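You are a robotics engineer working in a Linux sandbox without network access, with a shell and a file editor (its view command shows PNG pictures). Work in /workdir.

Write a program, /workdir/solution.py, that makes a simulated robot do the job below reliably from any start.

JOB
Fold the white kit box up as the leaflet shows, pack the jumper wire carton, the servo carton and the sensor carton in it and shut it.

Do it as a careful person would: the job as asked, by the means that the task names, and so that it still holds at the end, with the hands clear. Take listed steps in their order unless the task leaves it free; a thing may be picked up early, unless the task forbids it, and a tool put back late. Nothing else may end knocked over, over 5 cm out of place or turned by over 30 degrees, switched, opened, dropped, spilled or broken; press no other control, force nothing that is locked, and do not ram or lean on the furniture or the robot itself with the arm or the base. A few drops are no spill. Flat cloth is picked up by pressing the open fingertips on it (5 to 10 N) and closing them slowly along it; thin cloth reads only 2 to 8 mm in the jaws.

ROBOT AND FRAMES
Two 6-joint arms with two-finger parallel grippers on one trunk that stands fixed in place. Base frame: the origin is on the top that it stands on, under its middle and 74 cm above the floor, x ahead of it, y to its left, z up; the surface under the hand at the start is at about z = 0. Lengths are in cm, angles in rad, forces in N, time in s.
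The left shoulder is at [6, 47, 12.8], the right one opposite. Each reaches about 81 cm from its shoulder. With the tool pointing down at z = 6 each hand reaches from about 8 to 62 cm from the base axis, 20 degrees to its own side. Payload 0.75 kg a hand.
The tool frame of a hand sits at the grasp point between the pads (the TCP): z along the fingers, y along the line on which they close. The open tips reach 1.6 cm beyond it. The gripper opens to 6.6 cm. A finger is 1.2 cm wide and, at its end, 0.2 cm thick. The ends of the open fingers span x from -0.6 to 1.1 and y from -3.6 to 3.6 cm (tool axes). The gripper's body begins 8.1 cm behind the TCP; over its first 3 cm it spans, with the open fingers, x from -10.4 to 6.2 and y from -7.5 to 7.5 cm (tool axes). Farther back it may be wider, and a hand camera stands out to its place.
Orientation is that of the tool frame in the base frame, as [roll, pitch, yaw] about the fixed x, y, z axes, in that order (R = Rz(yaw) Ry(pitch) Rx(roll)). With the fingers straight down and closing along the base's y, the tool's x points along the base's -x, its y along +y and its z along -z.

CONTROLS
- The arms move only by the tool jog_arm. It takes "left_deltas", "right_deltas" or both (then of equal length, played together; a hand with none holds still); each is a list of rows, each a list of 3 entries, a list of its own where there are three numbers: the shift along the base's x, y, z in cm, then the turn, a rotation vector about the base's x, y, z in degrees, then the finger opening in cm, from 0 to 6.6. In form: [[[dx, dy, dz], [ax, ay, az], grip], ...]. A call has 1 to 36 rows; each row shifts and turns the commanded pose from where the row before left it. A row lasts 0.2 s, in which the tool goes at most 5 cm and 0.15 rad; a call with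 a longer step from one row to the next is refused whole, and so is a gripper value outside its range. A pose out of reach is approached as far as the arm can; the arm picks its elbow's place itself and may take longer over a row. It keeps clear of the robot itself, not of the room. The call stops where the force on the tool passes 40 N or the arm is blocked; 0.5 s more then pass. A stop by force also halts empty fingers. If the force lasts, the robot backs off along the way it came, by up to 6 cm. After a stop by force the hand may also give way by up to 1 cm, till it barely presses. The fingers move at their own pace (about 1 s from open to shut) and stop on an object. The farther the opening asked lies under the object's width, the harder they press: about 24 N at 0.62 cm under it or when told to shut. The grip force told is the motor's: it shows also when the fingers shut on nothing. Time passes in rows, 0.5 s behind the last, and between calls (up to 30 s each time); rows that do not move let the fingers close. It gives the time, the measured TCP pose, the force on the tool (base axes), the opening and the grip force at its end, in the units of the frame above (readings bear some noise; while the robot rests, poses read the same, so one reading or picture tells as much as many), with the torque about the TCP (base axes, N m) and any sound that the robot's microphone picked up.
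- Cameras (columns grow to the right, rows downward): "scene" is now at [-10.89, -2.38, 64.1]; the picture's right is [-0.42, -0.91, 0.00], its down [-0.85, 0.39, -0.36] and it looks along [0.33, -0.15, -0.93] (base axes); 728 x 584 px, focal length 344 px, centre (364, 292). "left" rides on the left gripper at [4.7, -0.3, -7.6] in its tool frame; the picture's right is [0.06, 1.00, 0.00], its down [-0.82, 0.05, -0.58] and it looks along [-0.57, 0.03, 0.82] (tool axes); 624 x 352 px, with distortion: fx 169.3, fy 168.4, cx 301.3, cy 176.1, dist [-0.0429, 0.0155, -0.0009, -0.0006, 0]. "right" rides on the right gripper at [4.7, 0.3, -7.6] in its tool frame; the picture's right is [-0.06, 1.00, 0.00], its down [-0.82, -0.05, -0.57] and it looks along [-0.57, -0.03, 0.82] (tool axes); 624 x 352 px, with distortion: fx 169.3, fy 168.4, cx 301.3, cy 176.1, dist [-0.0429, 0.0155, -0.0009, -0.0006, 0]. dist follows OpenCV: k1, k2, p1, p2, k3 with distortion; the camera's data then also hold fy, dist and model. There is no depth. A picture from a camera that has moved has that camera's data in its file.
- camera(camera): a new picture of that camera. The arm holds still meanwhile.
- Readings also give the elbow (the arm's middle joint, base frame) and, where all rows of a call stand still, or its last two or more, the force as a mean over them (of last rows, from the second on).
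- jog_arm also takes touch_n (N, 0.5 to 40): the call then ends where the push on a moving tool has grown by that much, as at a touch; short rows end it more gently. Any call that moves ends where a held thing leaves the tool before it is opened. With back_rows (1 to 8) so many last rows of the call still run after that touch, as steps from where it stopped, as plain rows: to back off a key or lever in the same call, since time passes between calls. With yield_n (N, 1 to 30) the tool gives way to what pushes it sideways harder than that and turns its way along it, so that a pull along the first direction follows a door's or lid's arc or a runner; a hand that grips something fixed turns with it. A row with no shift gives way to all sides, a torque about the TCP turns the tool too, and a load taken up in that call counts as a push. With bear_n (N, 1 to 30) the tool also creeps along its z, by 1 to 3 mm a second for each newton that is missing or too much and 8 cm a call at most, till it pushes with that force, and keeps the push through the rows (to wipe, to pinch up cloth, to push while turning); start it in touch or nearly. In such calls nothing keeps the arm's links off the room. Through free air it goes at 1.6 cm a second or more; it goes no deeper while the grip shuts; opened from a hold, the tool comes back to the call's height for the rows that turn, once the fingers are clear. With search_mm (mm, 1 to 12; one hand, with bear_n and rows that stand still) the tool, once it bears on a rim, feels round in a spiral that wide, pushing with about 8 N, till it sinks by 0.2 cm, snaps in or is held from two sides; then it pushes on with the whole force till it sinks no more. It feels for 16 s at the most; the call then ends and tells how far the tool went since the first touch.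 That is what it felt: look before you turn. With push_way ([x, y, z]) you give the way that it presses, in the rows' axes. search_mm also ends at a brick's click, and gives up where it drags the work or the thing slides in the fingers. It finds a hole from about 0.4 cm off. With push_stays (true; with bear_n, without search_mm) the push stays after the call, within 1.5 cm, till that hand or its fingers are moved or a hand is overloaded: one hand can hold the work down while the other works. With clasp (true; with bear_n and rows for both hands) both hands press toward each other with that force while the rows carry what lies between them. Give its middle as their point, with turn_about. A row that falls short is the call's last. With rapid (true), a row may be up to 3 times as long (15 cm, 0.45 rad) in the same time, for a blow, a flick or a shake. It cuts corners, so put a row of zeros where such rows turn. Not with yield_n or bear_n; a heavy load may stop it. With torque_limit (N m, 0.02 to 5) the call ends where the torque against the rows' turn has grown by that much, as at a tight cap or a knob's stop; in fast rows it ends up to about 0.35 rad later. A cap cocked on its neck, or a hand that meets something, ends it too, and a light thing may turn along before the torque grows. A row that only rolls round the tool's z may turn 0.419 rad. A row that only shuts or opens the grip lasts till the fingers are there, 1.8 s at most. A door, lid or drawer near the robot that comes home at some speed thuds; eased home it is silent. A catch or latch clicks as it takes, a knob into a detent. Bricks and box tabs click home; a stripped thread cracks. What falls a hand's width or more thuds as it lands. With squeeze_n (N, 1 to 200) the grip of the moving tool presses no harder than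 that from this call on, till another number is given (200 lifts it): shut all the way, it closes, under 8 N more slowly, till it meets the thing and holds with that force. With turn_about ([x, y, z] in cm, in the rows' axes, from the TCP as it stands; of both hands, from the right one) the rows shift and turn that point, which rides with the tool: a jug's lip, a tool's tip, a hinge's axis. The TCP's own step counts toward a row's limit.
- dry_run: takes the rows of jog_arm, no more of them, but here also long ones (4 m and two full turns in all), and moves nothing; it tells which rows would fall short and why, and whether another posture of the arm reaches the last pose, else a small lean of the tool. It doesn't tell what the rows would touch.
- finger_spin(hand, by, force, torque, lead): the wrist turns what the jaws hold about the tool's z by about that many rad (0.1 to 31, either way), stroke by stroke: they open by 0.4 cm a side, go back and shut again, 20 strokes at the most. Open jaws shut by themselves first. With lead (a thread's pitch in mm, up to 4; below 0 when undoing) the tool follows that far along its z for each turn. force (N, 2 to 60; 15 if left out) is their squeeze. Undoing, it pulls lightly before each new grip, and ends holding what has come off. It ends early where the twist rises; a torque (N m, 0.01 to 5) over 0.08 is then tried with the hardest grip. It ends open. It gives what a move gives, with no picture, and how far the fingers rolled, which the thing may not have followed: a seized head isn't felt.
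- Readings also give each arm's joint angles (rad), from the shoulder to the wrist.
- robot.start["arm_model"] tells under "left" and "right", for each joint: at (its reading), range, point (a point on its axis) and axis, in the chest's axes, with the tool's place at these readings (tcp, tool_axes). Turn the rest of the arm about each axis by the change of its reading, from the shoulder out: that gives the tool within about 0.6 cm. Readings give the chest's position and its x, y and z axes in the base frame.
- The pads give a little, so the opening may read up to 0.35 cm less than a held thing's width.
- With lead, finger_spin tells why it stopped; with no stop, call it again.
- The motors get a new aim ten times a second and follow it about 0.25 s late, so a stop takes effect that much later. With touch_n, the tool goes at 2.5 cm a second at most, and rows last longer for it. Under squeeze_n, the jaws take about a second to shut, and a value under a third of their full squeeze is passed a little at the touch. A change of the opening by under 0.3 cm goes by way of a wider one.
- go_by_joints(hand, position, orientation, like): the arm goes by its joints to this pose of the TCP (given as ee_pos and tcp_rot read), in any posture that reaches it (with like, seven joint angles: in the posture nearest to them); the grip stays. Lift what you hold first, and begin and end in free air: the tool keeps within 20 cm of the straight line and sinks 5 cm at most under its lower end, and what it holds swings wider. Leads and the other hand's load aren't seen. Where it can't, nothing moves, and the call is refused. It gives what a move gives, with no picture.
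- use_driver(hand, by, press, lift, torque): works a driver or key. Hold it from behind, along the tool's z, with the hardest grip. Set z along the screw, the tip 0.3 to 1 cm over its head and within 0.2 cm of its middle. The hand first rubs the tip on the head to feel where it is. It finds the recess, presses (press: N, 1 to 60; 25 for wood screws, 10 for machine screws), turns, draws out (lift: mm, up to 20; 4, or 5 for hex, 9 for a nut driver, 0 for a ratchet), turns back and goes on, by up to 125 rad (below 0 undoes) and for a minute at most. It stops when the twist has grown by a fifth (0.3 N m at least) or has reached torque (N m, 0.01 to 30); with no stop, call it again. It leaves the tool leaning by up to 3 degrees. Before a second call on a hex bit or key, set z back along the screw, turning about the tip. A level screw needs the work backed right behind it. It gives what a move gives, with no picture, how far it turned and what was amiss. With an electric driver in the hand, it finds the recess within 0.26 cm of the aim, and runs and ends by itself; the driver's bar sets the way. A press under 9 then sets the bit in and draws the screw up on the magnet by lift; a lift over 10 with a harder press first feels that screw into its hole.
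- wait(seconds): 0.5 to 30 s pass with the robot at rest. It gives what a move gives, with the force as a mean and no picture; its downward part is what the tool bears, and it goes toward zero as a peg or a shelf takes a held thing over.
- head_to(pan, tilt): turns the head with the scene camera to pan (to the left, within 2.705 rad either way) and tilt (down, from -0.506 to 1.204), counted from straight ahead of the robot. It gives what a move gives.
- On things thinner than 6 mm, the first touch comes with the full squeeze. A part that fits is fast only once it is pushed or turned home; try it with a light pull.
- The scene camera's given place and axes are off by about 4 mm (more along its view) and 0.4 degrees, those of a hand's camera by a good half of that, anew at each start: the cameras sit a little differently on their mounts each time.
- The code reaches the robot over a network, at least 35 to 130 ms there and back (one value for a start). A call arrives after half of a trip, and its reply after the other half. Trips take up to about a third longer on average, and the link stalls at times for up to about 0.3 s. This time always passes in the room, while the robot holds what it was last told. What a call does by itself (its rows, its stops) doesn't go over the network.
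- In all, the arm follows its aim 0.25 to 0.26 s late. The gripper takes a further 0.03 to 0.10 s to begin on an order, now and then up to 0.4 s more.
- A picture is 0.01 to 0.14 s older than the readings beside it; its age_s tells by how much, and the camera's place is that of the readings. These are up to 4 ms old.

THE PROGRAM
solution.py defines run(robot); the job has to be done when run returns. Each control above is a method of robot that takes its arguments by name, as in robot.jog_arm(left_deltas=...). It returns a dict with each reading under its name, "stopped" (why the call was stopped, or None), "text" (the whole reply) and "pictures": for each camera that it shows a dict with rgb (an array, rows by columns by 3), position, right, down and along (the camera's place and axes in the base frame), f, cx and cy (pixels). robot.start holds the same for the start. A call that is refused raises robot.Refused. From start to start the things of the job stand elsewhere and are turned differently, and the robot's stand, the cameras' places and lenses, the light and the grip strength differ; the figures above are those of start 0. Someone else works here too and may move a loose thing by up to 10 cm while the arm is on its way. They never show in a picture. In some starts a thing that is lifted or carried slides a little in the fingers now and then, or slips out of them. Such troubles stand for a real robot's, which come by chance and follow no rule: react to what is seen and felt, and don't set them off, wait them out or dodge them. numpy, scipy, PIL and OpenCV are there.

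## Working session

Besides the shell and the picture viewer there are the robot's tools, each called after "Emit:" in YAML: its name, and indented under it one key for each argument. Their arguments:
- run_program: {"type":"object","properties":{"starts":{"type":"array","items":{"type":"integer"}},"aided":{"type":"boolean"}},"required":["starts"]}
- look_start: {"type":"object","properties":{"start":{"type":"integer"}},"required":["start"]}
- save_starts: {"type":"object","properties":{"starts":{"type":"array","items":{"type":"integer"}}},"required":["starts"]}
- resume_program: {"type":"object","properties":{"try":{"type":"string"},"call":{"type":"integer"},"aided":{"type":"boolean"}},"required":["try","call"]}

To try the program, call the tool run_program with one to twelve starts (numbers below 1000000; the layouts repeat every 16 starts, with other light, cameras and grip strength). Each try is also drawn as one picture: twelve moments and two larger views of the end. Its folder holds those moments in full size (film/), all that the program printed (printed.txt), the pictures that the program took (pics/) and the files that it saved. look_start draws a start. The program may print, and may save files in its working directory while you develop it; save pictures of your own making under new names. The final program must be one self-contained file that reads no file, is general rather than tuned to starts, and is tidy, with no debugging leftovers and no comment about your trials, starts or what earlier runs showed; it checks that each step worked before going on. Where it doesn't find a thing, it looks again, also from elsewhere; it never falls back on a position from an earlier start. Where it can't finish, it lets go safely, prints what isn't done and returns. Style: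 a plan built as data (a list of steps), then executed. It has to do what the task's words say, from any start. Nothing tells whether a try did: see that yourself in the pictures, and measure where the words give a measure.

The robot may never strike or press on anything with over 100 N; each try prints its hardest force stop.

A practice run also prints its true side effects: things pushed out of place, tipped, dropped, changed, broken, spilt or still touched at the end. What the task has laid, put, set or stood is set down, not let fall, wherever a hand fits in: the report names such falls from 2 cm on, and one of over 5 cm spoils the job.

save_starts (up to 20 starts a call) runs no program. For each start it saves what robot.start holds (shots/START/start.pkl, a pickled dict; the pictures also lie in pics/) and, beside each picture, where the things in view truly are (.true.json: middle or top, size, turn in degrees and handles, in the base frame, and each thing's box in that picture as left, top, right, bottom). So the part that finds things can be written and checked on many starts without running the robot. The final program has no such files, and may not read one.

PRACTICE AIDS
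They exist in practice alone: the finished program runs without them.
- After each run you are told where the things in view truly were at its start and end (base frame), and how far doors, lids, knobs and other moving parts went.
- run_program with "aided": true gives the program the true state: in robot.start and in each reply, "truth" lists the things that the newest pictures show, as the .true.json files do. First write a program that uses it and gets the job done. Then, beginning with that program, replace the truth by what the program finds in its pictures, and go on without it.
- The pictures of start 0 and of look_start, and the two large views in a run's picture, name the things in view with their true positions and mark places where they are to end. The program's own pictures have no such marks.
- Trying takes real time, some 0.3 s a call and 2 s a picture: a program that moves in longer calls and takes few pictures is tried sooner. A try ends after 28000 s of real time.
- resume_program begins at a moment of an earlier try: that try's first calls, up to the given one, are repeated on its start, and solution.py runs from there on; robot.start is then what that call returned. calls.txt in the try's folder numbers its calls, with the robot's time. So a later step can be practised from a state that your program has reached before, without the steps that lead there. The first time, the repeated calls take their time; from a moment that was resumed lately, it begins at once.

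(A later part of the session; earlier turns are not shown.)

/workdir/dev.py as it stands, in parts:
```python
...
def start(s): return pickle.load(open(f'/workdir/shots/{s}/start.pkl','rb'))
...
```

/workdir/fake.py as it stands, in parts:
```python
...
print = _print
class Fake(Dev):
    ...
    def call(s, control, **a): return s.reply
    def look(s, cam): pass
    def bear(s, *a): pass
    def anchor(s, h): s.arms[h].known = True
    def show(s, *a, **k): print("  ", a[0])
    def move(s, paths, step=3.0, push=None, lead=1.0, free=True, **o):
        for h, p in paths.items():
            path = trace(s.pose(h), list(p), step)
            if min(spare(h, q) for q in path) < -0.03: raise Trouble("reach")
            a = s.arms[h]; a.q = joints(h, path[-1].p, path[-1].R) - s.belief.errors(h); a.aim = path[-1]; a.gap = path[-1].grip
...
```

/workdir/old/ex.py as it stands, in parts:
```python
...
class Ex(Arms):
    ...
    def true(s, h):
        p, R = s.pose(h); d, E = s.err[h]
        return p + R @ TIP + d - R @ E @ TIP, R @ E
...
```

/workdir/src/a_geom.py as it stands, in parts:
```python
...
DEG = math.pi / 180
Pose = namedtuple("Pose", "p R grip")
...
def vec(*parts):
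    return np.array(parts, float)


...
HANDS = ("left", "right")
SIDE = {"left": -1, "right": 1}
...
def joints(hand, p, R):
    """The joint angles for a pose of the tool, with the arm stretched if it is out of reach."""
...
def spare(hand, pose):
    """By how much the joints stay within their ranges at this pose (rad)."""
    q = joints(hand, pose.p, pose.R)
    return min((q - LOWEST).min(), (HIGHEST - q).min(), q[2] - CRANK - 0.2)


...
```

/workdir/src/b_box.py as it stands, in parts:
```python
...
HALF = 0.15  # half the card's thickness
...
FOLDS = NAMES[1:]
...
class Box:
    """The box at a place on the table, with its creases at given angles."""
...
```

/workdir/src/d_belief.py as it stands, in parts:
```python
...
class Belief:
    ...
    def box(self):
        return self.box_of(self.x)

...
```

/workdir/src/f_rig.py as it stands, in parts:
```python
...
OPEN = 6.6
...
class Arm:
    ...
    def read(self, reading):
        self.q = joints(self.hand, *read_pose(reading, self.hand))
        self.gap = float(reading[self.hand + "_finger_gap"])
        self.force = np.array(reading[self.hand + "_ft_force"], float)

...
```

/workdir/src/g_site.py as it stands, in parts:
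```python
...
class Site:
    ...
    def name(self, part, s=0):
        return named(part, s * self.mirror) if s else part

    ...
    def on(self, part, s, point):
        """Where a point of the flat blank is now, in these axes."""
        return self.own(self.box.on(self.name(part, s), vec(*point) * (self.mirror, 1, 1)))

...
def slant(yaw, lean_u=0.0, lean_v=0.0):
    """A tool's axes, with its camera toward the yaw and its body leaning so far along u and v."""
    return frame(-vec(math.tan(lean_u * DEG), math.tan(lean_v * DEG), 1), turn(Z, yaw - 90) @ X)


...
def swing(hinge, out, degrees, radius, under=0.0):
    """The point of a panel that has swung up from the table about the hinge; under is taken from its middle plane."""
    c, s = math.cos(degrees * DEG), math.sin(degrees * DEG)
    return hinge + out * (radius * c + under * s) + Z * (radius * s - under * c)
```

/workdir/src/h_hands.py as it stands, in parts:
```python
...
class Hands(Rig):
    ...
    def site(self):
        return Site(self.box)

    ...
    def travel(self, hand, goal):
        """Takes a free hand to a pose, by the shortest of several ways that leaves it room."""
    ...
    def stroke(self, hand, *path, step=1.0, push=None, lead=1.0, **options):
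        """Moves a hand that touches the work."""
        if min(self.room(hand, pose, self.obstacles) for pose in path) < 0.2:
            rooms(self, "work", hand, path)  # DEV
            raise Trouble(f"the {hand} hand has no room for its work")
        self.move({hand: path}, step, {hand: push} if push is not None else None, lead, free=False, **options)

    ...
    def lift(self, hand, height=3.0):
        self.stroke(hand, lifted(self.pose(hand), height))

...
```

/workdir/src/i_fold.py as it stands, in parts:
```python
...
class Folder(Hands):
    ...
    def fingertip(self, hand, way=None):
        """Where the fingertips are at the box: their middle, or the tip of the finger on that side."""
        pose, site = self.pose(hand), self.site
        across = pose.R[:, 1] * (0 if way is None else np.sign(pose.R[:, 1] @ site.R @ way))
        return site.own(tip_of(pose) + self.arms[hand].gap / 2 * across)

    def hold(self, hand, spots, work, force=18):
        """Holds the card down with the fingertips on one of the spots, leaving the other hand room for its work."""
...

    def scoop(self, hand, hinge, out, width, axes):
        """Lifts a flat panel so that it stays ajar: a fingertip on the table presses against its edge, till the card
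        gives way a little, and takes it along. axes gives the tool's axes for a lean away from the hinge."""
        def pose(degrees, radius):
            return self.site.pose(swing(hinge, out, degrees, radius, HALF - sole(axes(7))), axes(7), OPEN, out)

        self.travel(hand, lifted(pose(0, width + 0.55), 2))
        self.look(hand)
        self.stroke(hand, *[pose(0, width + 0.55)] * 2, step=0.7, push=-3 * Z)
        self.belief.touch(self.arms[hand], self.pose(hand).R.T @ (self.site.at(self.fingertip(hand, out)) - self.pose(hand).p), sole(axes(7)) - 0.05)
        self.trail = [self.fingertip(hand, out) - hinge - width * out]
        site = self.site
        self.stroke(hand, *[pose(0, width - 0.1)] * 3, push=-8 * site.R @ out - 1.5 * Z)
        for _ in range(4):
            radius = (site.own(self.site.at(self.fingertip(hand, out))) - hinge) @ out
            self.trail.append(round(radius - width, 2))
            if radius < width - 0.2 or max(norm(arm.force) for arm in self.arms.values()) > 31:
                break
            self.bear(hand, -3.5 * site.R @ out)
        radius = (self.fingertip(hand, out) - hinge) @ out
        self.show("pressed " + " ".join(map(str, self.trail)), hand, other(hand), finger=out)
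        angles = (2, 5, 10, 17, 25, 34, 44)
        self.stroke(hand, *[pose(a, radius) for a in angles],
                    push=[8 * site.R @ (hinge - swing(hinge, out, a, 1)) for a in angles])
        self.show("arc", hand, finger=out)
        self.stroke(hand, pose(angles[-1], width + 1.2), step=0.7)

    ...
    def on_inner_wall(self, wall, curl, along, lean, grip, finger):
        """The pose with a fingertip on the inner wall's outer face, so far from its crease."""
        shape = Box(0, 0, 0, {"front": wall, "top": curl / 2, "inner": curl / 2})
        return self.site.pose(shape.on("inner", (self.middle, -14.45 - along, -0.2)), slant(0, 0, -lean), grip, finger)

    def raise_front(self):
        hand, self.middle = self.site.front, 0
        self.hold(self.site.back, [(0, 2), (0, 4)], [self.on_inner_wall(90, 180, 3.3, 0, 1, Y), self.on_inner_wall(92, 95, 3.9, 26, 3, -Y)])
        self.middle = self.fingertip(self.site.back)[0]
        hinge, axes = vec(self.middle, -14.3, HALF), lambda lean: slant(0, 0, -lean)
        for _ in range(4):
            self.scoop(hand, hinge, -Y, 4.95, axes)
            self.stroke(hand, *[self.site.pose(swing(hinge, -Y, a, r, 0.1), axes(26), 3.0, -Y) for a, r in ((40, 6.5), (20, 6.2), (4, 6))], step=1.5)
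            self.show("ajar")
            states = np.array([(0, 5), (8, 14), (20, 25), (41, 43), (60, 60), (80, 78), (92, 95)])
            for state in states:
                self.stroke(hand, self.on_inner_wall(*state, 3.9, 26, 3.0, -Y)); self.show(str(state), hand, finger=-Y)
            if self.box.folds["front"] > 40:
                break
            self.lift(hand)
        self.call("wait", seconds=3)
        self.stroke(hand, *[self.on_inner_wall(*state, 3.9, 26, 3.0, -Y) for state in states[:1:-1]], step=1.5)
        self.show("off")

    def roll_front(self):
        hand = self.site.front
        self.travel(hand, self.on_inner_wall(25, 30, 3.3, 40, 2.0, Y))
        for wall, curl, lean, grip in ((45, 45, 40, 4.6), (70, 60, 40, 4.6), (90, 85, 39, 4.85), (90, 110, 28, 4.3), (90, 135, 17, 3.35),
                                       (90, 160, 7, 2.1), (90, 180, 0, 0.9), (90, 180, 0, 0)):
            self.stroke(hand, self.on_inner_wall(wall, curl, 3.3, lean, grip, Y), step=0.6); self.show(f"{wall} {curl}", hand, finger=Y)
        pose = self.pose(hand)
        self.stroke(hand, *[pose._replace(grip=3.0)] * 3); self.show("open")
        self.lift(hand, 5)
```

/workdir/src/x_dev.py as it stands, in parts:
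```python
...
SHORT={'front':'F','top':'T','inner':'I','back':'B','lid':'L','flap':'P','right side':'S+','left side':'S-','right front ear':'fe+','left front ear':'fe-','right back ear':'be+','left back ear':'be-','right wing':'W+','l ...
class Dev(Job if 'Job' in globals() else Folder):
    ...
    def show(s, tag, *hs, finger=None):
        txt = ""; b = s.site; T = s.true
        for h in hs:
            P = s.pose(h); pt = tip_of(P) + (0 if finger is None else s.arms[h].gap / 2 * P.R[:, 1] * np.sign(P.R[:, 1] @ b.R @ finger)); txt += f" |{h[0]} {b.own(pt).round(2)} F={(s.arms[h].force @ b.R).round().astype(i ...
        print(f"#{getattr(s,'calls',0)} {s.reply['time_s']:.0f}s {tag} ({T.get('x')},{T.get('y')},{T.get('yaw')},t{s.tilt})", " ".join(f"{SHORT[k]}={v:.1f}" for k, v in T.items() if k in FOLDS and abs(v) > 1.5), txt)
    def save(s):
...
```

```bash
cd /workdir; ./last
```

```text
== /workdir/runs/038_start13
resumed 383.0 383.2
   hold room 1.9 [-0.    4.    0.58]
#139 401s pressed [-0.04 -0.66 -0.15] 0.16 0.14 0.13 0.11 (20.6,11.1,2.0,t0) S+=81.3 fe+=89.4 be+=81.6 S-=83.4 be-=89.3 fe-=81.2  |r [ -0.05 -19.36  -0.02] F=[ -5 -32   5] g=6.6 |l [-0.    4.3   0.55] F=[ 0  7 20] g=0.0
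#140 403s arc (20.6,11.1,2.0,t0) S+=81.3 fe+=89.4 I=10.4 be+=81.6 F=4.5 T=10.8 S-=83.4 be-=89.3 fe-=81.2  |r [ -0.12 -18.86   2.67] F=[ -5 -26   0] g=6.6
#142 407s ajar (20.6,11.1,2.0,t0) S+=81.3 fe+=89.4 be+=81.6 S-=83.4 be-=89.3 fe-=81.1 
#143 408s [0 5] (20.6,11.1,2.0,t0) S+=81.3 fe+=89.4 be+=81.6 S-=83.4 be-=89.3 fe-=81.1  |r [  0.09 -19.3    0.08] F=[ -9 -26   7] g=3.2
#144 409s [ 8 14] (20.6,11.1,2.0,t0) S+=81.3 fe+=89.4 be+=81.6 S-=83.4 be-=89.3 fe-=81.1  |r [  0.   -18.22   2.22] F=[-1 -2 -7] g=3.0
#145 410s [20 25] (20.6,11.1,2.0,t0) S+=81.3 fe+=89.4 be+=81.6 S-=83.4 be-=89.3 fe-=81.1  |r [ -0.1  -17.08   4.81] F=[-1 -1 -9] g=3.0
#146 412s [41 43] (20.6,11.1,2.0,t0) S+=81.3 fe+=89.4 be+=81.6 S-=83.4 be-=89.3 fe-=81.1  |r [ -0.2  -13.47   7.84] F=[ -6 -13  -2] g=3.0
#147 414s [60 60] (20.6,11.1,2.0,t0) S+=81.3 fe+=89.4 be+=81.6 S-=83.4 be-=89.3 fe-=81.1  |r [-0.01 -9.54  8.74] F=[ -6 -14  -2] g=3.0
#148 415s [80 78] (20.6,11.1,2.0,t0) S+=81.3 fe+=89.4 be+=81.6 S-=83.4 be-=89.3 fe-=81.1  |r [-0.12 -5.77  7.46] F=[ -6 -17  -2] g=3.0
#149 416s [92 95] (20.6,11.1,2.0,t0) S+=81.3 fe+=89.4 be+=81.6 S-=83.4 be-=89.3 fe-=81.1  |r [-0.08 -4.07  5.52] F=[ -5 -16   0] g=3.0
#158 426s pressed [-0.11 -0.76 -0.17] 0.15 0.14 0.13 0.12 (20.6,11.1,2.0,t0) S+=81.3 fe+=89.4 be+=81.6 S-=83.4 be-=89.3 fe-=81.1  |r [ -0.22 -19.35  -0.02] F=[ -4 -35   4] g=6.6 |l [0.03 4.29 0.55] F=[-2 11 22] g=0.0
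#159 428s arc (20.7,11.1,2.0,t0) S+=81.3 fe+=89.4 I=11.5 be+=81.6 F=5.6 T=11.9 S-=83.4 be-=89.3 fe-=81.1  |r [ -0.36 -18.72   2.87] F=[ -8 -26   1] g=6.6
#161 432s ajar (20.7,11.1,2.0,t0) S+=81.3 fe+=89.4 be+=81.6 S-=83.4 be-=89.3 fe-=81.1 
#162 433s [0 5] (20.7,11.1,2.0,t0) S+=81.3 fe+=89.4 be+=81.6 S-=83.4 be-=89.3 fe-=81.1  |r [  0.06 -19.28   0.08] F=[ -9 -26   8] g=3.1
#163 434s [ 8 14] (20.7,11.1,2.0,t0) S+=81.3 fe+=89.4 I=4.8 be+=81.6 F=2.9 T=5.1 S-=83.4 be-=89.3 fe-=81.1  |r [  0.03 -19.15   1.54] F=[ -1 -14  -9] g=3.1
#164 435s [20 25] (20.7,11.1,2.0,t0) S+=81.3 fe+=89.4 be+=81.6 S-=83.4 be-=89.3 fe-=81.1  |r [ -0.06 -17.18   4.83] F=[ 0 -1 -9] g=3.0
#165 437s [41 43] (20.7,11.1,2.0,t0) S+=81.3 fe+=89.4 be+=81.6 S-=83.4 be-=89.3 fe-=81.1  |r [ -0.14 -13.67   7.95] F=[ -6 -13  -2] g=3.0
#166 439s [60 60] (20.7,11.1,2.0,t0) S+=81.3 fe+=89.4 be+=81.6 S-=83.4 be-=89.3 fe-=81.1  |r [-0.12 -9.62  8.69] F=[ -6 -14  -2] g=3.0
#167 440s [80 78] (20.7,11.1,2.0,t0) S+=81.3 fe+=89.4 be+=81.6 S-=83.4 be-=89.3 fe-=81.1  |r [-0.08 -5.88  7.47] F=[ -6 -17  -2] g=3.0
#168 442s [92 95] (20.7,11.1,2.0,t0) S+=81.3 fe+=89.4 be+=81.6 S-=83.4 be-=89.3 fe-=81.1  |r [-0.07 -4.27  5.57] F=[ -5 -16   0] g=3.0
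#176 450s pressed [-0.05 -0.84 -0.17] 0.13 0.12 0.1 0.09 (20.7,11.1,2.0,t0) S+=81.3 fe+=89.4 be+=81.6 S-=83.4 be-=89.3 fe-=81.1  |r [ -0.1  -19.34  -0.03] F=[ -5 -32   8] g=6.6 |l [-0.07  4.28  0.55] F=[-1  8 21] g=0.0
#177 452s arc (20.7,11.1,2.0,t0) S+=81.3 fe+=89.4 I=10.7 be+=81.6 F=5.5 T=11.2 S-=83.4 be-=89.3 fe-=81.1  |r [ -0.12 -18.79   2.81] F=[ -6 -26   0] g=6.6
#179 456s ajar (20.7,11.1,2.0,t0) S+=81.3 fe+=89.3 be+=81.6 S-=83.4 be-=89.3 fe-=81.1 
#180 457s [0 5] (20.7,11.1,2.0,t0) S+=81.3 fe+=89.3 be+=81.6 S-=83.4 be-=89.3 fe-=81.1  |r [ -0.12 -19.3    0.05] F=[-10 -29  10] g=3.2
#181 458s [ 8 14] (20.7,11.1,2.0,t0) S+=81.3 fe+=89.3 be+=81.6 S-=83.4 be-=89.3 fe-=81.1  |r [ -0.17 -18.27   2.15] F=[ 0 -2 -7] g=3.0
#182 460s [20 25] (20.7,11.1,2.0,t0) S+=81.3 fe+=89.3 be+=81.6 S-=83.4 be-=89.3 fe-=81.1  |r [ -0.09 -17.04   4.81] F=[-1 -1 -9] g=3.0
#183 461s [41 43] (20.7,11.1,2.0,t0) S+=81.3 fe+=89.3 be+=81.6 S-=83.4 be-=89.3 fe-=81.1  |r [  0.06 -13.7    7.88] F=[ -6 -13  -2] g=3.0
#184 463s [60 60] (20.7,11.1,2.0,t0) S+=81.3 fe+=89.3 be+=81.6 S-=83.4 be-=89.3 fe-=81.1  |r [ 0.01 -9.68  8.61] F=[ -6 -14  -3] g=3.0
#185 465s [80 78] (20.7,11.1,2.0,t0) S+=81.3 fe+=89.3 be+=81.6 S-=83.4 be-=89.3 fe-=81.1  |r [-0.09 -5.91  7.36] F=[ -6 -16  -2] g=3.0
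#186 466s [92 95] (20.7,11.1,2.0,t0) S+=81.3 fe+=89.3 be+=81.6 S-=83.4 be-=89.3 fe-=81.1  |r [-0.   -4.3   5.48] F=[ -5 -15  -1] g=3.0
#194 475s pressed [ 0.04 -0.98 -0.17] 0.12 0.11 0.09 0.08 (20.7,11.1,2.0,t0) S+=81.2 fe+=89.3 be+=81.6 S-=83.4 be-=89.2 fe-=81.1  |r [ -0.19 -19.33  -0.03] F=[ -5 -32   5] g=6.6 |l [-0.05  4.27  0.55] F=[ 0  9 21] g=0.0
#195 477s arc (20.7,11.1,2.0,t0) S+=81.2 fe+=89.3 I=10.9 be+=81.6 F=6.3 T=11.5 S-=83.4 be-=89.2 fe-=81.1  |r [ -0.21 -18.76   2.84] F=[ -7 -26   1] g=6.6
#197 480s ajar (20.7,11.1,2.0,t0) S+=81.2 fe+=89.3 be+=81.6 S-=83.4 be-=89.2 fe-=81.1 
#198 482s [0 5] (20.7,11.1,2.0,t0) S+=81.2 fe+=89.3 be+=81.6 S-=83.4 be-=89.2 fe-=81.1  |r [  0.02 -19.31   0.07] F=[-10 -29   9] g=3.2
#199 483s [ 8 14] (20.7,11.1,2.0,t0) S+=81.2 fe+=89.3 be+=81.6 S-=83.4 be-=89.2 fe-=81.1  |r [ -0.11 -18.31   2.27] F=[ 1  1 -6] g=3.0
#200 484s [20 25] (20.7,11.1,2.0,t0) S+=81.2 fe+=89.3 be+=81.6 S-=83.4 be-=89.2 fe-=81.1  |r [ -0.12 -17.1    4.79] F=[ 0 -2 -9] g=3.0
#201 486s [41 43] (20.7,11.1,2.0,t0) S+=81.2 fe+=89.3 be+=81.6 S-=83.4 be-=89.2 fe-=81.1  |r [ -0.21 -13.58   7.89] F=[ -6 -13  -2] g=3.0
#202 488s [60 60] (20.7,11.1,2.0,t0) S+=81.2 fe+=89.3 be+=81.6 S-=83.4 be-=89.2 fe-=81.1  |r [-0.12 -9.6   8.62] F=[ -5 -15  -1] g=3.0
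#203 489s [80 78] (20.7,11.1,2.0,t0) S+=81.2 fe+=89.3 be+=81.6 S-=83.4 be-=89.2 fe-=81.1  |r [-0.17 -5.85  7.42] F=[ -6 -16  -3] g=3.0
#204 490s [92 95] (20.7,11.1,2.0,t0) S+=81.2 fe+=89.3 be+=81.6 S-=83.4 be-=89.2 fe-=81.1  |r [-0.07 -4.16  5.56] F=[ -5 -14   0] g=3.0
#207 499s off (20.7,11.1,2.0,t0) S+=81.2 fe+=89.3 be+=81.6 S-=83.4 be-=89.2 fe-=81.1 
   room goal hands 18.2 trunk 13.6 spare -0.06
Traceback (most recent call last):
  File "solution.py", line 1113, in run
    try: experiment(A)
  File "solution.py", line 1124, in experiment
    A.raise_front(); A.look(F); A.roll_front(); A.park(F); A.look("scene"); A.show("done")
  File "solution.py", line 1023, in roll_front
    self.travel(hand, self.on_inner_wall(25, 30, 3.3, 40, 2.0, Y))
  File "solution.py", line 834, in travel
    raise Trouble(f"the {hand} hand has no room where it has to go")
<run_path>.Trouble: the right hand has no room where it has to go
```

```bash
cd /workdir; cp runs/037_start13/state.pkl state.pkl; python3 - <<'E'
p='src/x_dev.py'; s=open(p).read()
s=s.replace('''" ".join(f"{SHORT[k]}={v:.1f}" for k, v in T.items() if k in FOLDS and abs(v) > 1.5), txt)''','''" ".join(f"{SHORT[k]}={v:.1f}" for k, v in T.items() if k in FOLDS and abs(v - old.get(k, 0)) > 1.2), txt)
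        s.shown = {k: (v if abs(v - old.get(k, 0)) > 1.2 else old.get(k, 0)) for k, v in T.items()}''')
s=s.replace('''txt = ""; b = s.site; T = s.true''','''txt = ""; b = s.site; T = s.true; old = getattr(s, "shown", {})''')
open(p,'w').write(s)
p='src/i_fold.py'; s=open(p).read()
s=s.replace("def scoop(self, hand, hinge, out, width, axes):","def scoop(self, hand, hinge, out, width, axes, top=50):")
s=s.replace("angles = (2, 5, 10, 17, 25, 34, 44)","angles = [2, 5, 10, *range(17, top + 1, 8)]")
s=s.replace("push=[8 * site.R @ (hinge - swing(hinge, out, a, 1)) for a in angles])","push=[(8 - 0.07 * a) * site.R @ (hinge - swing(hinge, out, 0.5 * a, 1)) for a in angles], step=1.2)")
a=s.index("    def raise_front(")
s=s[:a]+'''    def raise_front(self):
        hand, self.middle = self.site.front, 0
        self.hold(self.site.back, [(0, 2), (0, 4)], [self.on_inner_wall(90, 180, 3.3, 0, 1, Y), self.on_inner_wall(92, 95, 3.9, 26, 3, -Y)])
        self.middle = self.fingertip(self.site.back)[0]
        hinge, axes = vec(self.middle, -14.3, HALF), lambda lean: slant(0, 0, -lean)
        for _ in range(3):
            self.scoop(hand, hinge, -Y, 5.1, axes, 85)
            self.stroke(hand, *[self.site.pose(swing(hinge, -Y, a, r, 0.1), axes(24), 3.0, -Y) for a, r in ((70, 7), (45, 7), (22, 6.6), (5, 6.2))], step=2)
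            self.show("ajar")
            states = np.array([(0, 7), (8, 18), (20, 30), (41, 46), (60, 62), (80, 78), (92, 95)])
            self.stroke(hand, *[self.on_inner_wall(*state, 3.8, 24, 3.0, -Y) for state in states]); self.show("over", hand, finger=-Y)
            if self.box.folds["front"] > 40:
                break
            self.lift(hand)
        self.call("wait", seconds=3)
        self.stroke(hand, *[self.on_inner_wall(*state, 3.8, 24, 3.0, -Y) for state in states[:1:-1]], step=1.5)
        self.show("off")

    def roll_front(self):
        def pose(wall, curl):
            lean = min(25, 0.38 * (180 - curl))
            reach = Box(0, 0, 0, {"front": 90, "top": curl / 2, "inner": curl / 2}).on("inner", (0, -17.75, -0.2))[1]
            return self.on_inner_wall(wall, curl, 3.3, lean, min(4.4, (reach + 8.85) / math.cos(lean * DEG)) if wall > 80 else 4.4, Y)

        hand = self.site.front
        wall, curl = self.box.folds["front"], self.box.folds["top"] + self.box.folds["inner"]
        self.travel(hand, pose(wall - 14, curl - 10))
        for state in ((wall, curl), (70, 72), (90, 90), (90, 110), (90, 135), (90, 160), (90, 180)):
            self.stroke(hand, pose(*state), step=0.6); self.show(str(state), hand, finger=Y)
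        self.stroke(hand, *[pose(90, 180)._replace(grip=0)] * 3); self.show("shut", hand)
        self.stroke(hand, *[pose(90, 180)._replace(grip=3.0)] * 3); self.show("open")
        self.lift(hand, 6)
'''
open(p,'w').write(s)
E
python3 fake.py e12 037 2>&1 | tail -5; ./mk e12
```

```text
   (90, 180)
   shut
   open
   done
ok 0.8 s
```

Emit:
resume_program:
  try: "037_start13"
  call: 129
  aided: true

```text
start 13: the program ran to its end; ended at 448 s after 30 calls; force stops 0; side effects: pack box is still touched; picture: runs/039_start13/film.png
truly, at the start (base frame, cm): white kit box middle [18.2, 14.4, 0.2], turned -1.0 degrees; jumper wire carton middle [11.3, -16.4, 0.9], turned -61.0 degrees; white kit box inside top [18.2, 14.6, 0.3], turned -1.0 degrees; servo carton middle [1.3, -18.0, 1.0], turned -139.0 degrees; sensor carton middle [31.7, -15.8, 1.0], turned 161.0 degrees; box leaflet middle [48.7, 17.8, 13.3], turned -70.0 degrees; white kit box right side middle [29.9, 14.3, 0.2], turned to 0.0 degrees (shut 90.0, open 0.0); white kit box right front ear middle [29.8, 3.0, 0.2], turned to -0.0 degrees (shut 90.0, open 0.0); white kit box inner wall middle [18.0, -2.5, 0.2], turned to -0.0 degrees (shut 90.0, open 0.0); white kit box right back ear middle [30.1, 25.5, 0.2], turned to 0.0 degrees (shut 90.0, open 0.0); white kit box front wall middle [18.1, 3.2, 0.2], turned to -0.0 degrees (shut 90.0, open 0.0); white kit box wall top middle [18.0, 0.3, 0.2], turned to -0.0 degrees (shut 90.0, open 0.0); white kit box back wall middle [18.4, 25.7, 0.2], turned to -0.0 degrees (shut 90.0, open 0.0); label printer power button middle [48.1, -40.2, 8.3], slid to -0.0 (shut 0.0, open 0.2); white kit box right lid wing middle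 [29.2, 36.6, 0.2], turned to 0.0 degrees (shut 90.0, open 0.0); white kit box left side middle [6.5, 14.6, 0.2], turned to 0.0 degrees (shut 90.0, open 0.0)
truly, at the end (base frame, cm): white kit box middle [20.7, 11.1, 0.2], turned 3.0 degrees; jumper wire carton middle [11.3, -16.4, 0.9], turned -61.0 degrees; white kit box inside top [20.7, 11.2, 0.3], turned 3.0 degrees; servo carton middle [1.3, -18.0, 1.0], turned -139.0 degrees; sensor carton middle [31.7, -15.8, 1.0], turned 161.0 degrees; white kit box back wall middle [20.2, 22.3, 0.2], turned to 0.2 degrees (shut 90.0, open 0.0); white kit box left back ear middle [13.7, 19.1, 3.0], turned to 89.3 degrees (shut 90.0, open 0.0); white kit box right back ear middle [27.0, 20.1, 3.1], turned to 81.6 degrees (shut 90.0, open 0.0); white kit box left side middle [11.3, 10.7, 2.7], turned to 84.3 degrees (shut 90.0, open 0.0); white kit box right side middle [30.2, 11.5, 2.7], turned to 81.3 degrees (shut 90.0, open 0.0); white kit box right front ear middle [27.7, 3.0, 3.1], turned to 88.2 degrees (shut 90.0, open 0.0); white kit box left front ear middle [14.6, 2.1, 3.0], turned to 82.9 degrees (shut 90.0, open 0.0); white kit box front wall middle [21.1, 0.8, 2.2], turned to 51.8 degrees (shut 90.0, open 0.0); white kit box inner wall middle [21.1, 1.3, 6.3], turned to 59.9 degrees (shut 90.0, open 0.0); white kit box lid middle [19.7, 33.0, 0.2], turned to -0.2 degrees (shut 90.0, open 0.0); white kit box wall top middle [21.2, -0.8, 4.5], turned to 33.8 degrees (shut 90.0, open 0.0)
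truly, parts that move: white kit box right side turns from 90 (shut) to 0 (open) degrees: 0 at the start, 0 to 86.8 on the way, 81.3 at the end; white kit box right front ear turns from 90 (shut) to 0 (open) degrees: -0 at the start, -0 to 101.4 on the way, 88.2 at the end; white kit box inner wall turns from 90 (shut) to 0 (open) degrees: -0 at the start, -0 to 113 on the way, 59.9 at the end; white kit box right back ear turns from 90 (shut) to 0 (open) degrees: 0 at the start, 0 to 81.7 on the way, 81.6 at the end; white kit box front wall turns from 90 (shut) to 0 (open) degrees: -0 at the start, -0.1 to 91.5 on the way, 51.8 at the end; white kit box wall top turns from 90 (shut) to 0 (open) degrees: -0 at the start, -0 to 61.2 on the way, 33.8 at the end; white kit box back wall turns from 90 (shut) to 0 (open) degrees: -0 at the start, -0.1 to 0.2 on the way, 0.2 at the end; label printer power button slides from 0 (shut) to 2 (open) mm: -0 at the start, -0 to -0 on the way, -0 at the end
```

```bash
cd /workdir; ./last
```

```text
== /workdir/runs/039_start13
resumed 383.0 383.2
   hold room 1.9 [-0.    4.    0.58]
#139 401s pressed [-0.08 -0.66 -0.16] -0.09 -0.11 -0.12 -0.13 (20.6,11.1,2.0,t0) S+=81.3 fe+=89.4 be+=81.6 S-=83.4 be-=89.3 fe-=81.2  |r [ -0.11 -19.37  -0.02] F=[ -5 -34   4] g=6.6 |l [0.02 4.31 0.55] F=[-1 10 18] g=0.0
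#140 404s arc (20.6,11.1,2.0,t0) I=22.3 T=55.1  |r [ -0.15 -15.32   5.38] F=[ -7 -20   5] g=6.6
#142 408s ajar (20.6,11.1,2.0,t0) I=5.0 T=16.5 
#143 413s over (20.6,11.1,2.0,t0) S+=82.5 fe+=100.0 I=21.6 F=88.3 T=60.8 fe-=99.5  |r [-0.02 -3.93  6.39] F=[ -5 -14   3] g=3.0
#145 420s off (20.6,11.1,2.0,t0) S+=81.3 fe+=89.5 I=8.2 F=34.3 T=29.1 fe-=81.2 
#148 423s (np.float64(34.226879955991016), np.float64(36.869090503575244)) (20.6,11.1,2.0,t0) F=39.4 T=27.9  |r [  0.   -14.56   6.59] F=[ -4 -11  -1] g=4.4
#149 426s (70, 72) (20.7,11.1,2.0,t0) F=82.5 T=36.4 S-=81.2 fe-=88.0  |r [-0.05 -7.97  7.68] F=[ -7 -15  -2] g=4.4
#150 428s (90, 90) (20.7,11.1,2.0,t0) fe+=99.3 I=24.5 F=91.5 T=50.5 fe-=99.3  |r [ 0.22 -4.88  6.52] F=[ -8 -22   5] g=4.4
#151 430s (90, 110) (20.7,11.1,2.0,t0) I=29.5  |r [ 0.23 -4.81  6.21] F=[ 1 -6 19] g=4.5
#152 431s (90, 135) (20.7,11.1,3.0,t0) fe+=97.7 I=57.4 T=41.9 S-=82.4 fe-=97.6  |r [ 0.23 -5.52  5.23] F=[ -9 -29  16] g=3.5
#153 433s (90, 160) (20.7,11.1,3.0,t0) S+=83.6 fe+=93.1 I=87.6 T=37.2 fe-=93.0  |r [ 0.2  -6.47  4.49] F=[ -9 -29  18] g=2.5
#154 435s (90, 180) (20.7,11.1,3.0,t0) S+=85.1 fe+=91.7 I=105.5 S-=85.1 fe-=91.7  |r [ 0.2  -7.11  4.13] F=[ -6 -19  16] g=1.8
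#155 437s shut (20.7,11.1,3.0,t0) S+=86.4 I=113.0 T=45.2 S-=86.4  |r [ 0.18 -8.23  3.97] F=[ 1 -1 28] g=1.3
#156 439s open (20.7,11.1,3.0,t0) fe+=89.5 I=103.2 F=88.8 T=53.9 fe-=89.5 
#159 448s done (20.7,11.1,3.0,t0) S+=81.3 fe+=88.2 I=59.9 F=51.8 T=33.8 S-=84.3 fe-=82.9 
```

```bash
cd /workdir
cp runs/030_start13/state.pkl state.pkl; cat > exp/e13.py <<'E'
def experiment(A):
    S = A.site; F, L = S.front, S.back; s = -1
    hinge, out = vec(9.15 * s, A.fingertip(F)[1], HALF), s * X
    pose = lambda a, r=4.2: A.site.pose(swing(hinge, out, a, r, 0.1), slant(90, s * 26, 11), 3.0, out)
    def cycle(top, sec, extra=0):
        A.stroke(L, *[pose(a) for a in np.linspace(65, top, 8)]); A.show(f"top {top}", L, finger=out)
        for k in range(extra): A.bear(L, 4 * A.site.R @ (swing(hinge, out, 230, 1) - hinge)); A.show("bear", L, finger=out)
        for k in range(sec // 30): A.call("wait", seconds=30)
        A.stroke(L, *[pose(a) for a in np.linspace(top - 10, 65, 6)], step=2); A.show("off"); print("      rest", A.true[S.name("side", s)])
    A.stroke(L, pose(60)); A.look(L)
    cycle(140, 0); cycle(140, 0); cycle(140, 30); cycle(140, 90); cycle(140, 30, 3)
    A.call("wait", seconds=30); A.show("later"); print("      rest", A.true[S.name("side", s)])
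E
./mk e13
```

```text
(no output)
```

Emit:
resume_program:
  try: "030_start13"
  call: 46
  aided: true

```text
start 13: the program ran to its end; ended at 362 s after 21 calls; force stops 0; side effects: pack box is still touched; picture: runs/040_start13/film.png
truly, at the start (base frame, cm): white kit box middle [18.2, 14.4, 0.2], turned -1.0 degrees; jumper wire carton middle [11.3, -16.4, 0.9], turned -61.0 degrees; white kit box inside top [18.2, 14.6, 0.3], turned -1.0 degrees; servo carton middle [1.3, -18.0, 1.0], turned -139.0 degrees; sensor carton middle [31.7, -15.8, 1.0], turned 161.0 degrees; box leaflet middle [48.7, 17.8, 13.3], turned -70.0 degrees; white kit box right side middle [29.9, 14.3, 0.2], turned to 0.0 degrees (shut 90.0, open 0.0); white kit box right front ear middle [29.8, 3.0, 0.2], turned to -0.0 degrees (shut 90.0, open 0.0); white kit box inner wall middle [18.0, -2.5, 0.2], turned to -0.0 degrees (shut 90.0, open 0.0); white kit box right back ear middle [30.1, 25.5, 0.2], turned to 0.0 degrees (shut 90.0, open 0.0); white kit box front wall middle [18.1, 3.2, 0.2], turned to -0.0 degrees (shut 90.0, open 0.0); white kit box wall top middle [18.0, 0.3, 0.2], turned to -0.0 degrees (shut 90.0, open 0.0); white kit box back wall middle [18.4, 25.7, 0.2], turned to -0.0 degrees (shut 90.0, open 0.0); label printer power button middle [48.1, -40.2, 8.3], slid to -0.0 (shut 0.0, open 0.2); white kit box right lid wing middle [29.2, 36.6, 0.2], turned to 0.0 degrees (shut 90.0, open 0.0); white kit box left side middle [6.5, 14.6, 0.2], turned to 0.0 degrees (shut 90.0, open 0.0)
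truly, at the end (base frame, cm): white kit box middle [18.2, 14.9, 0.2], turned -1.0 degrees; jumper wire carton middle [11.3, -16.4, 0.9], turned -61.0 degrees; white kit box inside top [18.2, 15.0, 0.3], turned -1.0 degrees; servo carton middle [1.3, -18.0, 1.0], turned -139.0 degrees; sensor carton middle [31.7, -15.8, 1.0], turned 161.0 degrees; white kit box left side middle [8.9, 15.0, 2.7], turned to 86.8 degrees (shut 90.0, open 0.0); white kit box right side middle [27.8, 14.8, 2.7], turned to 80.4 degrees (shut 90.0, open 0.0); white kit box left back ear middle [8.5, 26.1, 2.7], turned to -11.9 degrees (shut 90.0, open 0.0); white kit box left front ear middle [8.2, 3.8, 2.7], turned to -11.9 degrees (shut 90.0, open 0.0); white kit box right front ear middle [27.7, 3.5, 2.7], turned to -0.9 degrees (shut 90.0, open 0.0); white kit box right back ear middle [28.0, 25.9, 2.7], turned to -0.9 degrees (shut 90.0, open 0.0); white kit box front wall middle [18.1, 3.6, 0.2], turned to 0.0 degrees (shut 90.0, open 0.0); white kit box back wall middle [18.4, 26.1, 0.2], turned to 0.1 degrees (shut 90.0, open 0.0); white kit box wall top middle [18.0, 0.8, 0.2], turned to -0.0 degrees (shut 90.0, open 0.0); white kit box inner wall middle [18.0, -2.1, 0.2], turned to -0.0 degrees (shut 90.0, open 0.0); white kit box lid middle [18.5, 36.8, 0.2], turned to -0.1 degrees (shut 90.0, open 0.0)
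truly, parts that move: white kit box right side turns from 90 (shut) to 0 (open) degrees: 0 at the start, 0 to 135.9 on the way, 80.4 at the end; white kit box right front ear turns from 90 (shut) to 0 (open) degrees: -0 at the start, -3.1 to -0 on the way, -0.9 at the end; white kit box inner wall turns from 90 (shut) to 0 (open) degrees: -0 at the start, -0 to -0 on the way, -0 at the end; white kit box right back ear turns from 90 (shut) to 0 (open) degrees: 0 at the start, -3 to 0.1 on the way, -0.9 at the end; white kit box front wall turns from 90 (shut) to 0 (open) degrees: -0 at the start, -0 to 0.3 on the way, 0 at the end; white kit box wall top turns from 90 (shut) to 0 (open) degrees: -0 at the start, -0 to -0 on the way, -0 at the end; white kit box back wall turns from 90 (shut) to 0 (open) degrees: -0 at the start, -0 to 1.1 on the way, 0.1 at the end; label printer power button slides from 0 (shut) to 2 (open) mm: -0 at the start, -0 to -0 on the way, -0 at the end
```

```bash
cd /workdir; ./last
```

```text
== /workdir/runs/040_start13
resumed 153.4 153.4
#49 157s top 140 (18.2,14.8,0.0,t0) S+=80.5 S-=136.8 be-=-3.0 fe-=-3.1  |l [-6.41 -0.08  2.89] F=[-8  1 12] g=3.0
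#50 159s off (18.2,14.8,0.0,t0) S-=84.0 be-=-0.8 fe-=-0.8 
      rest 84.0
#51 161s top 140 (18.2,14.8,0.0,t0) S-=136.2 be-=-2.4 fe-=-2.4  |l [-6.38 -0.21  2.97] F=[-7  0 11] g=3.0
#52 163s off (18.2,14.8,0.0,t0) S-=84.0 be-=-1.0 fe-=-1.0 
      rest 84.0
#53 166s top 140 (18.2,14.8,0.0,t0) S-=137.3 be-=-3.9 fe-=-3.9  |l [-6.28 -0.18  2.96] F=[-7  0 11] g=3.0
#55 198s off (18.2,14.8,0.0,t0) S-=84.0 be-=-0.7 fe-=-0.7 
      rest 84.0
#56 200s top 140 (18.2,14.8,0.0,t0) S-=135.9 be-=-2.0 fe-=-2.0  |l [-6.4  -0.14  2.99] F=[-6 -1 10] g=3.0
#60 294s off (18.2,14.8,0.0,t0) S-=84.0 be-=-0.6 fe-=-0.6 
      rest 84.0
#61 296s top 140 (18.2,14.8,0.0,t0) S-=136.6 be-=-2.9 fe-=-2.9  |l [-6.39 -0.2   2.92] F=[-7  1 11] g=3.0
#62 297s bear (18.2,14.8,0.0,t0) S-=139.2 be-=-8.4 fe-=-8.5  |l [-6.25 -0.19  2.84] F=[-8 -1 11] g=3.0
#63 298s bear (18.2,14.8,0.0,t0) S-=140.6 be-=-12.0 fe-=-12.0  |l [-6.2  -0.18  2.76] F=[-8  0  8] g=3.1
#64 299s bear (18.2,14.8,0.0,t0) S-=142.1 be-=-15.1 fe-=-15.1  |l [-6.09 -0.18  2.67] F=[-9 -3 10] g=3.1
#66 331s off (18.3,14.9,-1.0,t0) S-=86.9 be-=-12.0 fe-=-12.0 
      rest 86.9
#67 362s later (18.2,14.9,-1.0,t0)  
      rest 86.8
```

```bash
cd /workdir
cp -r src bak/src_1640; cat > exp/e14.py <<'E'
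def experiment(A):
    A.call("head_to", pan=0, tilt=1.2)
    for h in HANDS: A.anchor(h)
    A.move({h: [Pose(vec(22, -45 * SIDE[h], 25), slant(180), OPEN)] for h in HANDS}, step=4)
    A.call("camera", camera="scene")
E
./mk e14; python3 - <<'E'
exec(open('/workdir/dev.py').read())
for z in (20,25,30): print(z, spare("left",Pose(vec(22,45,z),slant(180),6)), joints("left",vec(22,45,z),slant(180)))
for k in range(16): s=start(k); print(k, s['left_ee_pos'], s['right_ee_pos'])
E
```

```text
20 0.5816473283301098 [ 0.12 -0.67  2.24 -0.    1.57  0.12]
25 0.42059271775108 [ 0.12 -0.65  2.07 -0.    1.73  0.12]
30 0.2663406686990528 [ 0.12 -0.61  1.87 -0.    1.88  0.12]
0 [29.04, 0.07, 20.41] [27.11, -41.48, 24.6]
1 [34.68, 6.98, 20.5] [34.24, -24.13, 22.81]
2 [39.53, 47.04, 20.45] [33.1, -41.58, 32.53]
3 [32.72, 35.61, 26.06] [28.95, 1.44, 20.45]
4 [34.55, 8.13, 24.24] [30.23, -18.47, 25.73]
5 [32.8, 13.46, 23.94] [31.82, -15.54, 20.66]
6 [35.29, 3.22, 20.46] [31.74, -27.34, 29.94]
7 [34.2, 9.15, 20.52] [31.83, -15.52, 24.13]
8 [39.66, 46.99, 28.0] [36.75, -39.22, 28.4]
9 [32.91, 13.08, 20.64] [35.69, -21.82, 20.72]
10 [35.26, 3.44, 20.4] [30.66, -28.52, 29.76]
11 [31.48, 27.61, 28.67] [34.27, -9.01, 20.57]
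12 [30.11, 18.68, 24.69] [27.95, -7.73, 24.53]
13 [34.08, 9.74, 23.01] [32.18, -14.75, 20.62]
14 [31.85, 15.61, 27.75] [32.88, -13.07, 20.62]
15 [31.43, 16.37, 28.48] [33.62, -11.06, 20.57]
```

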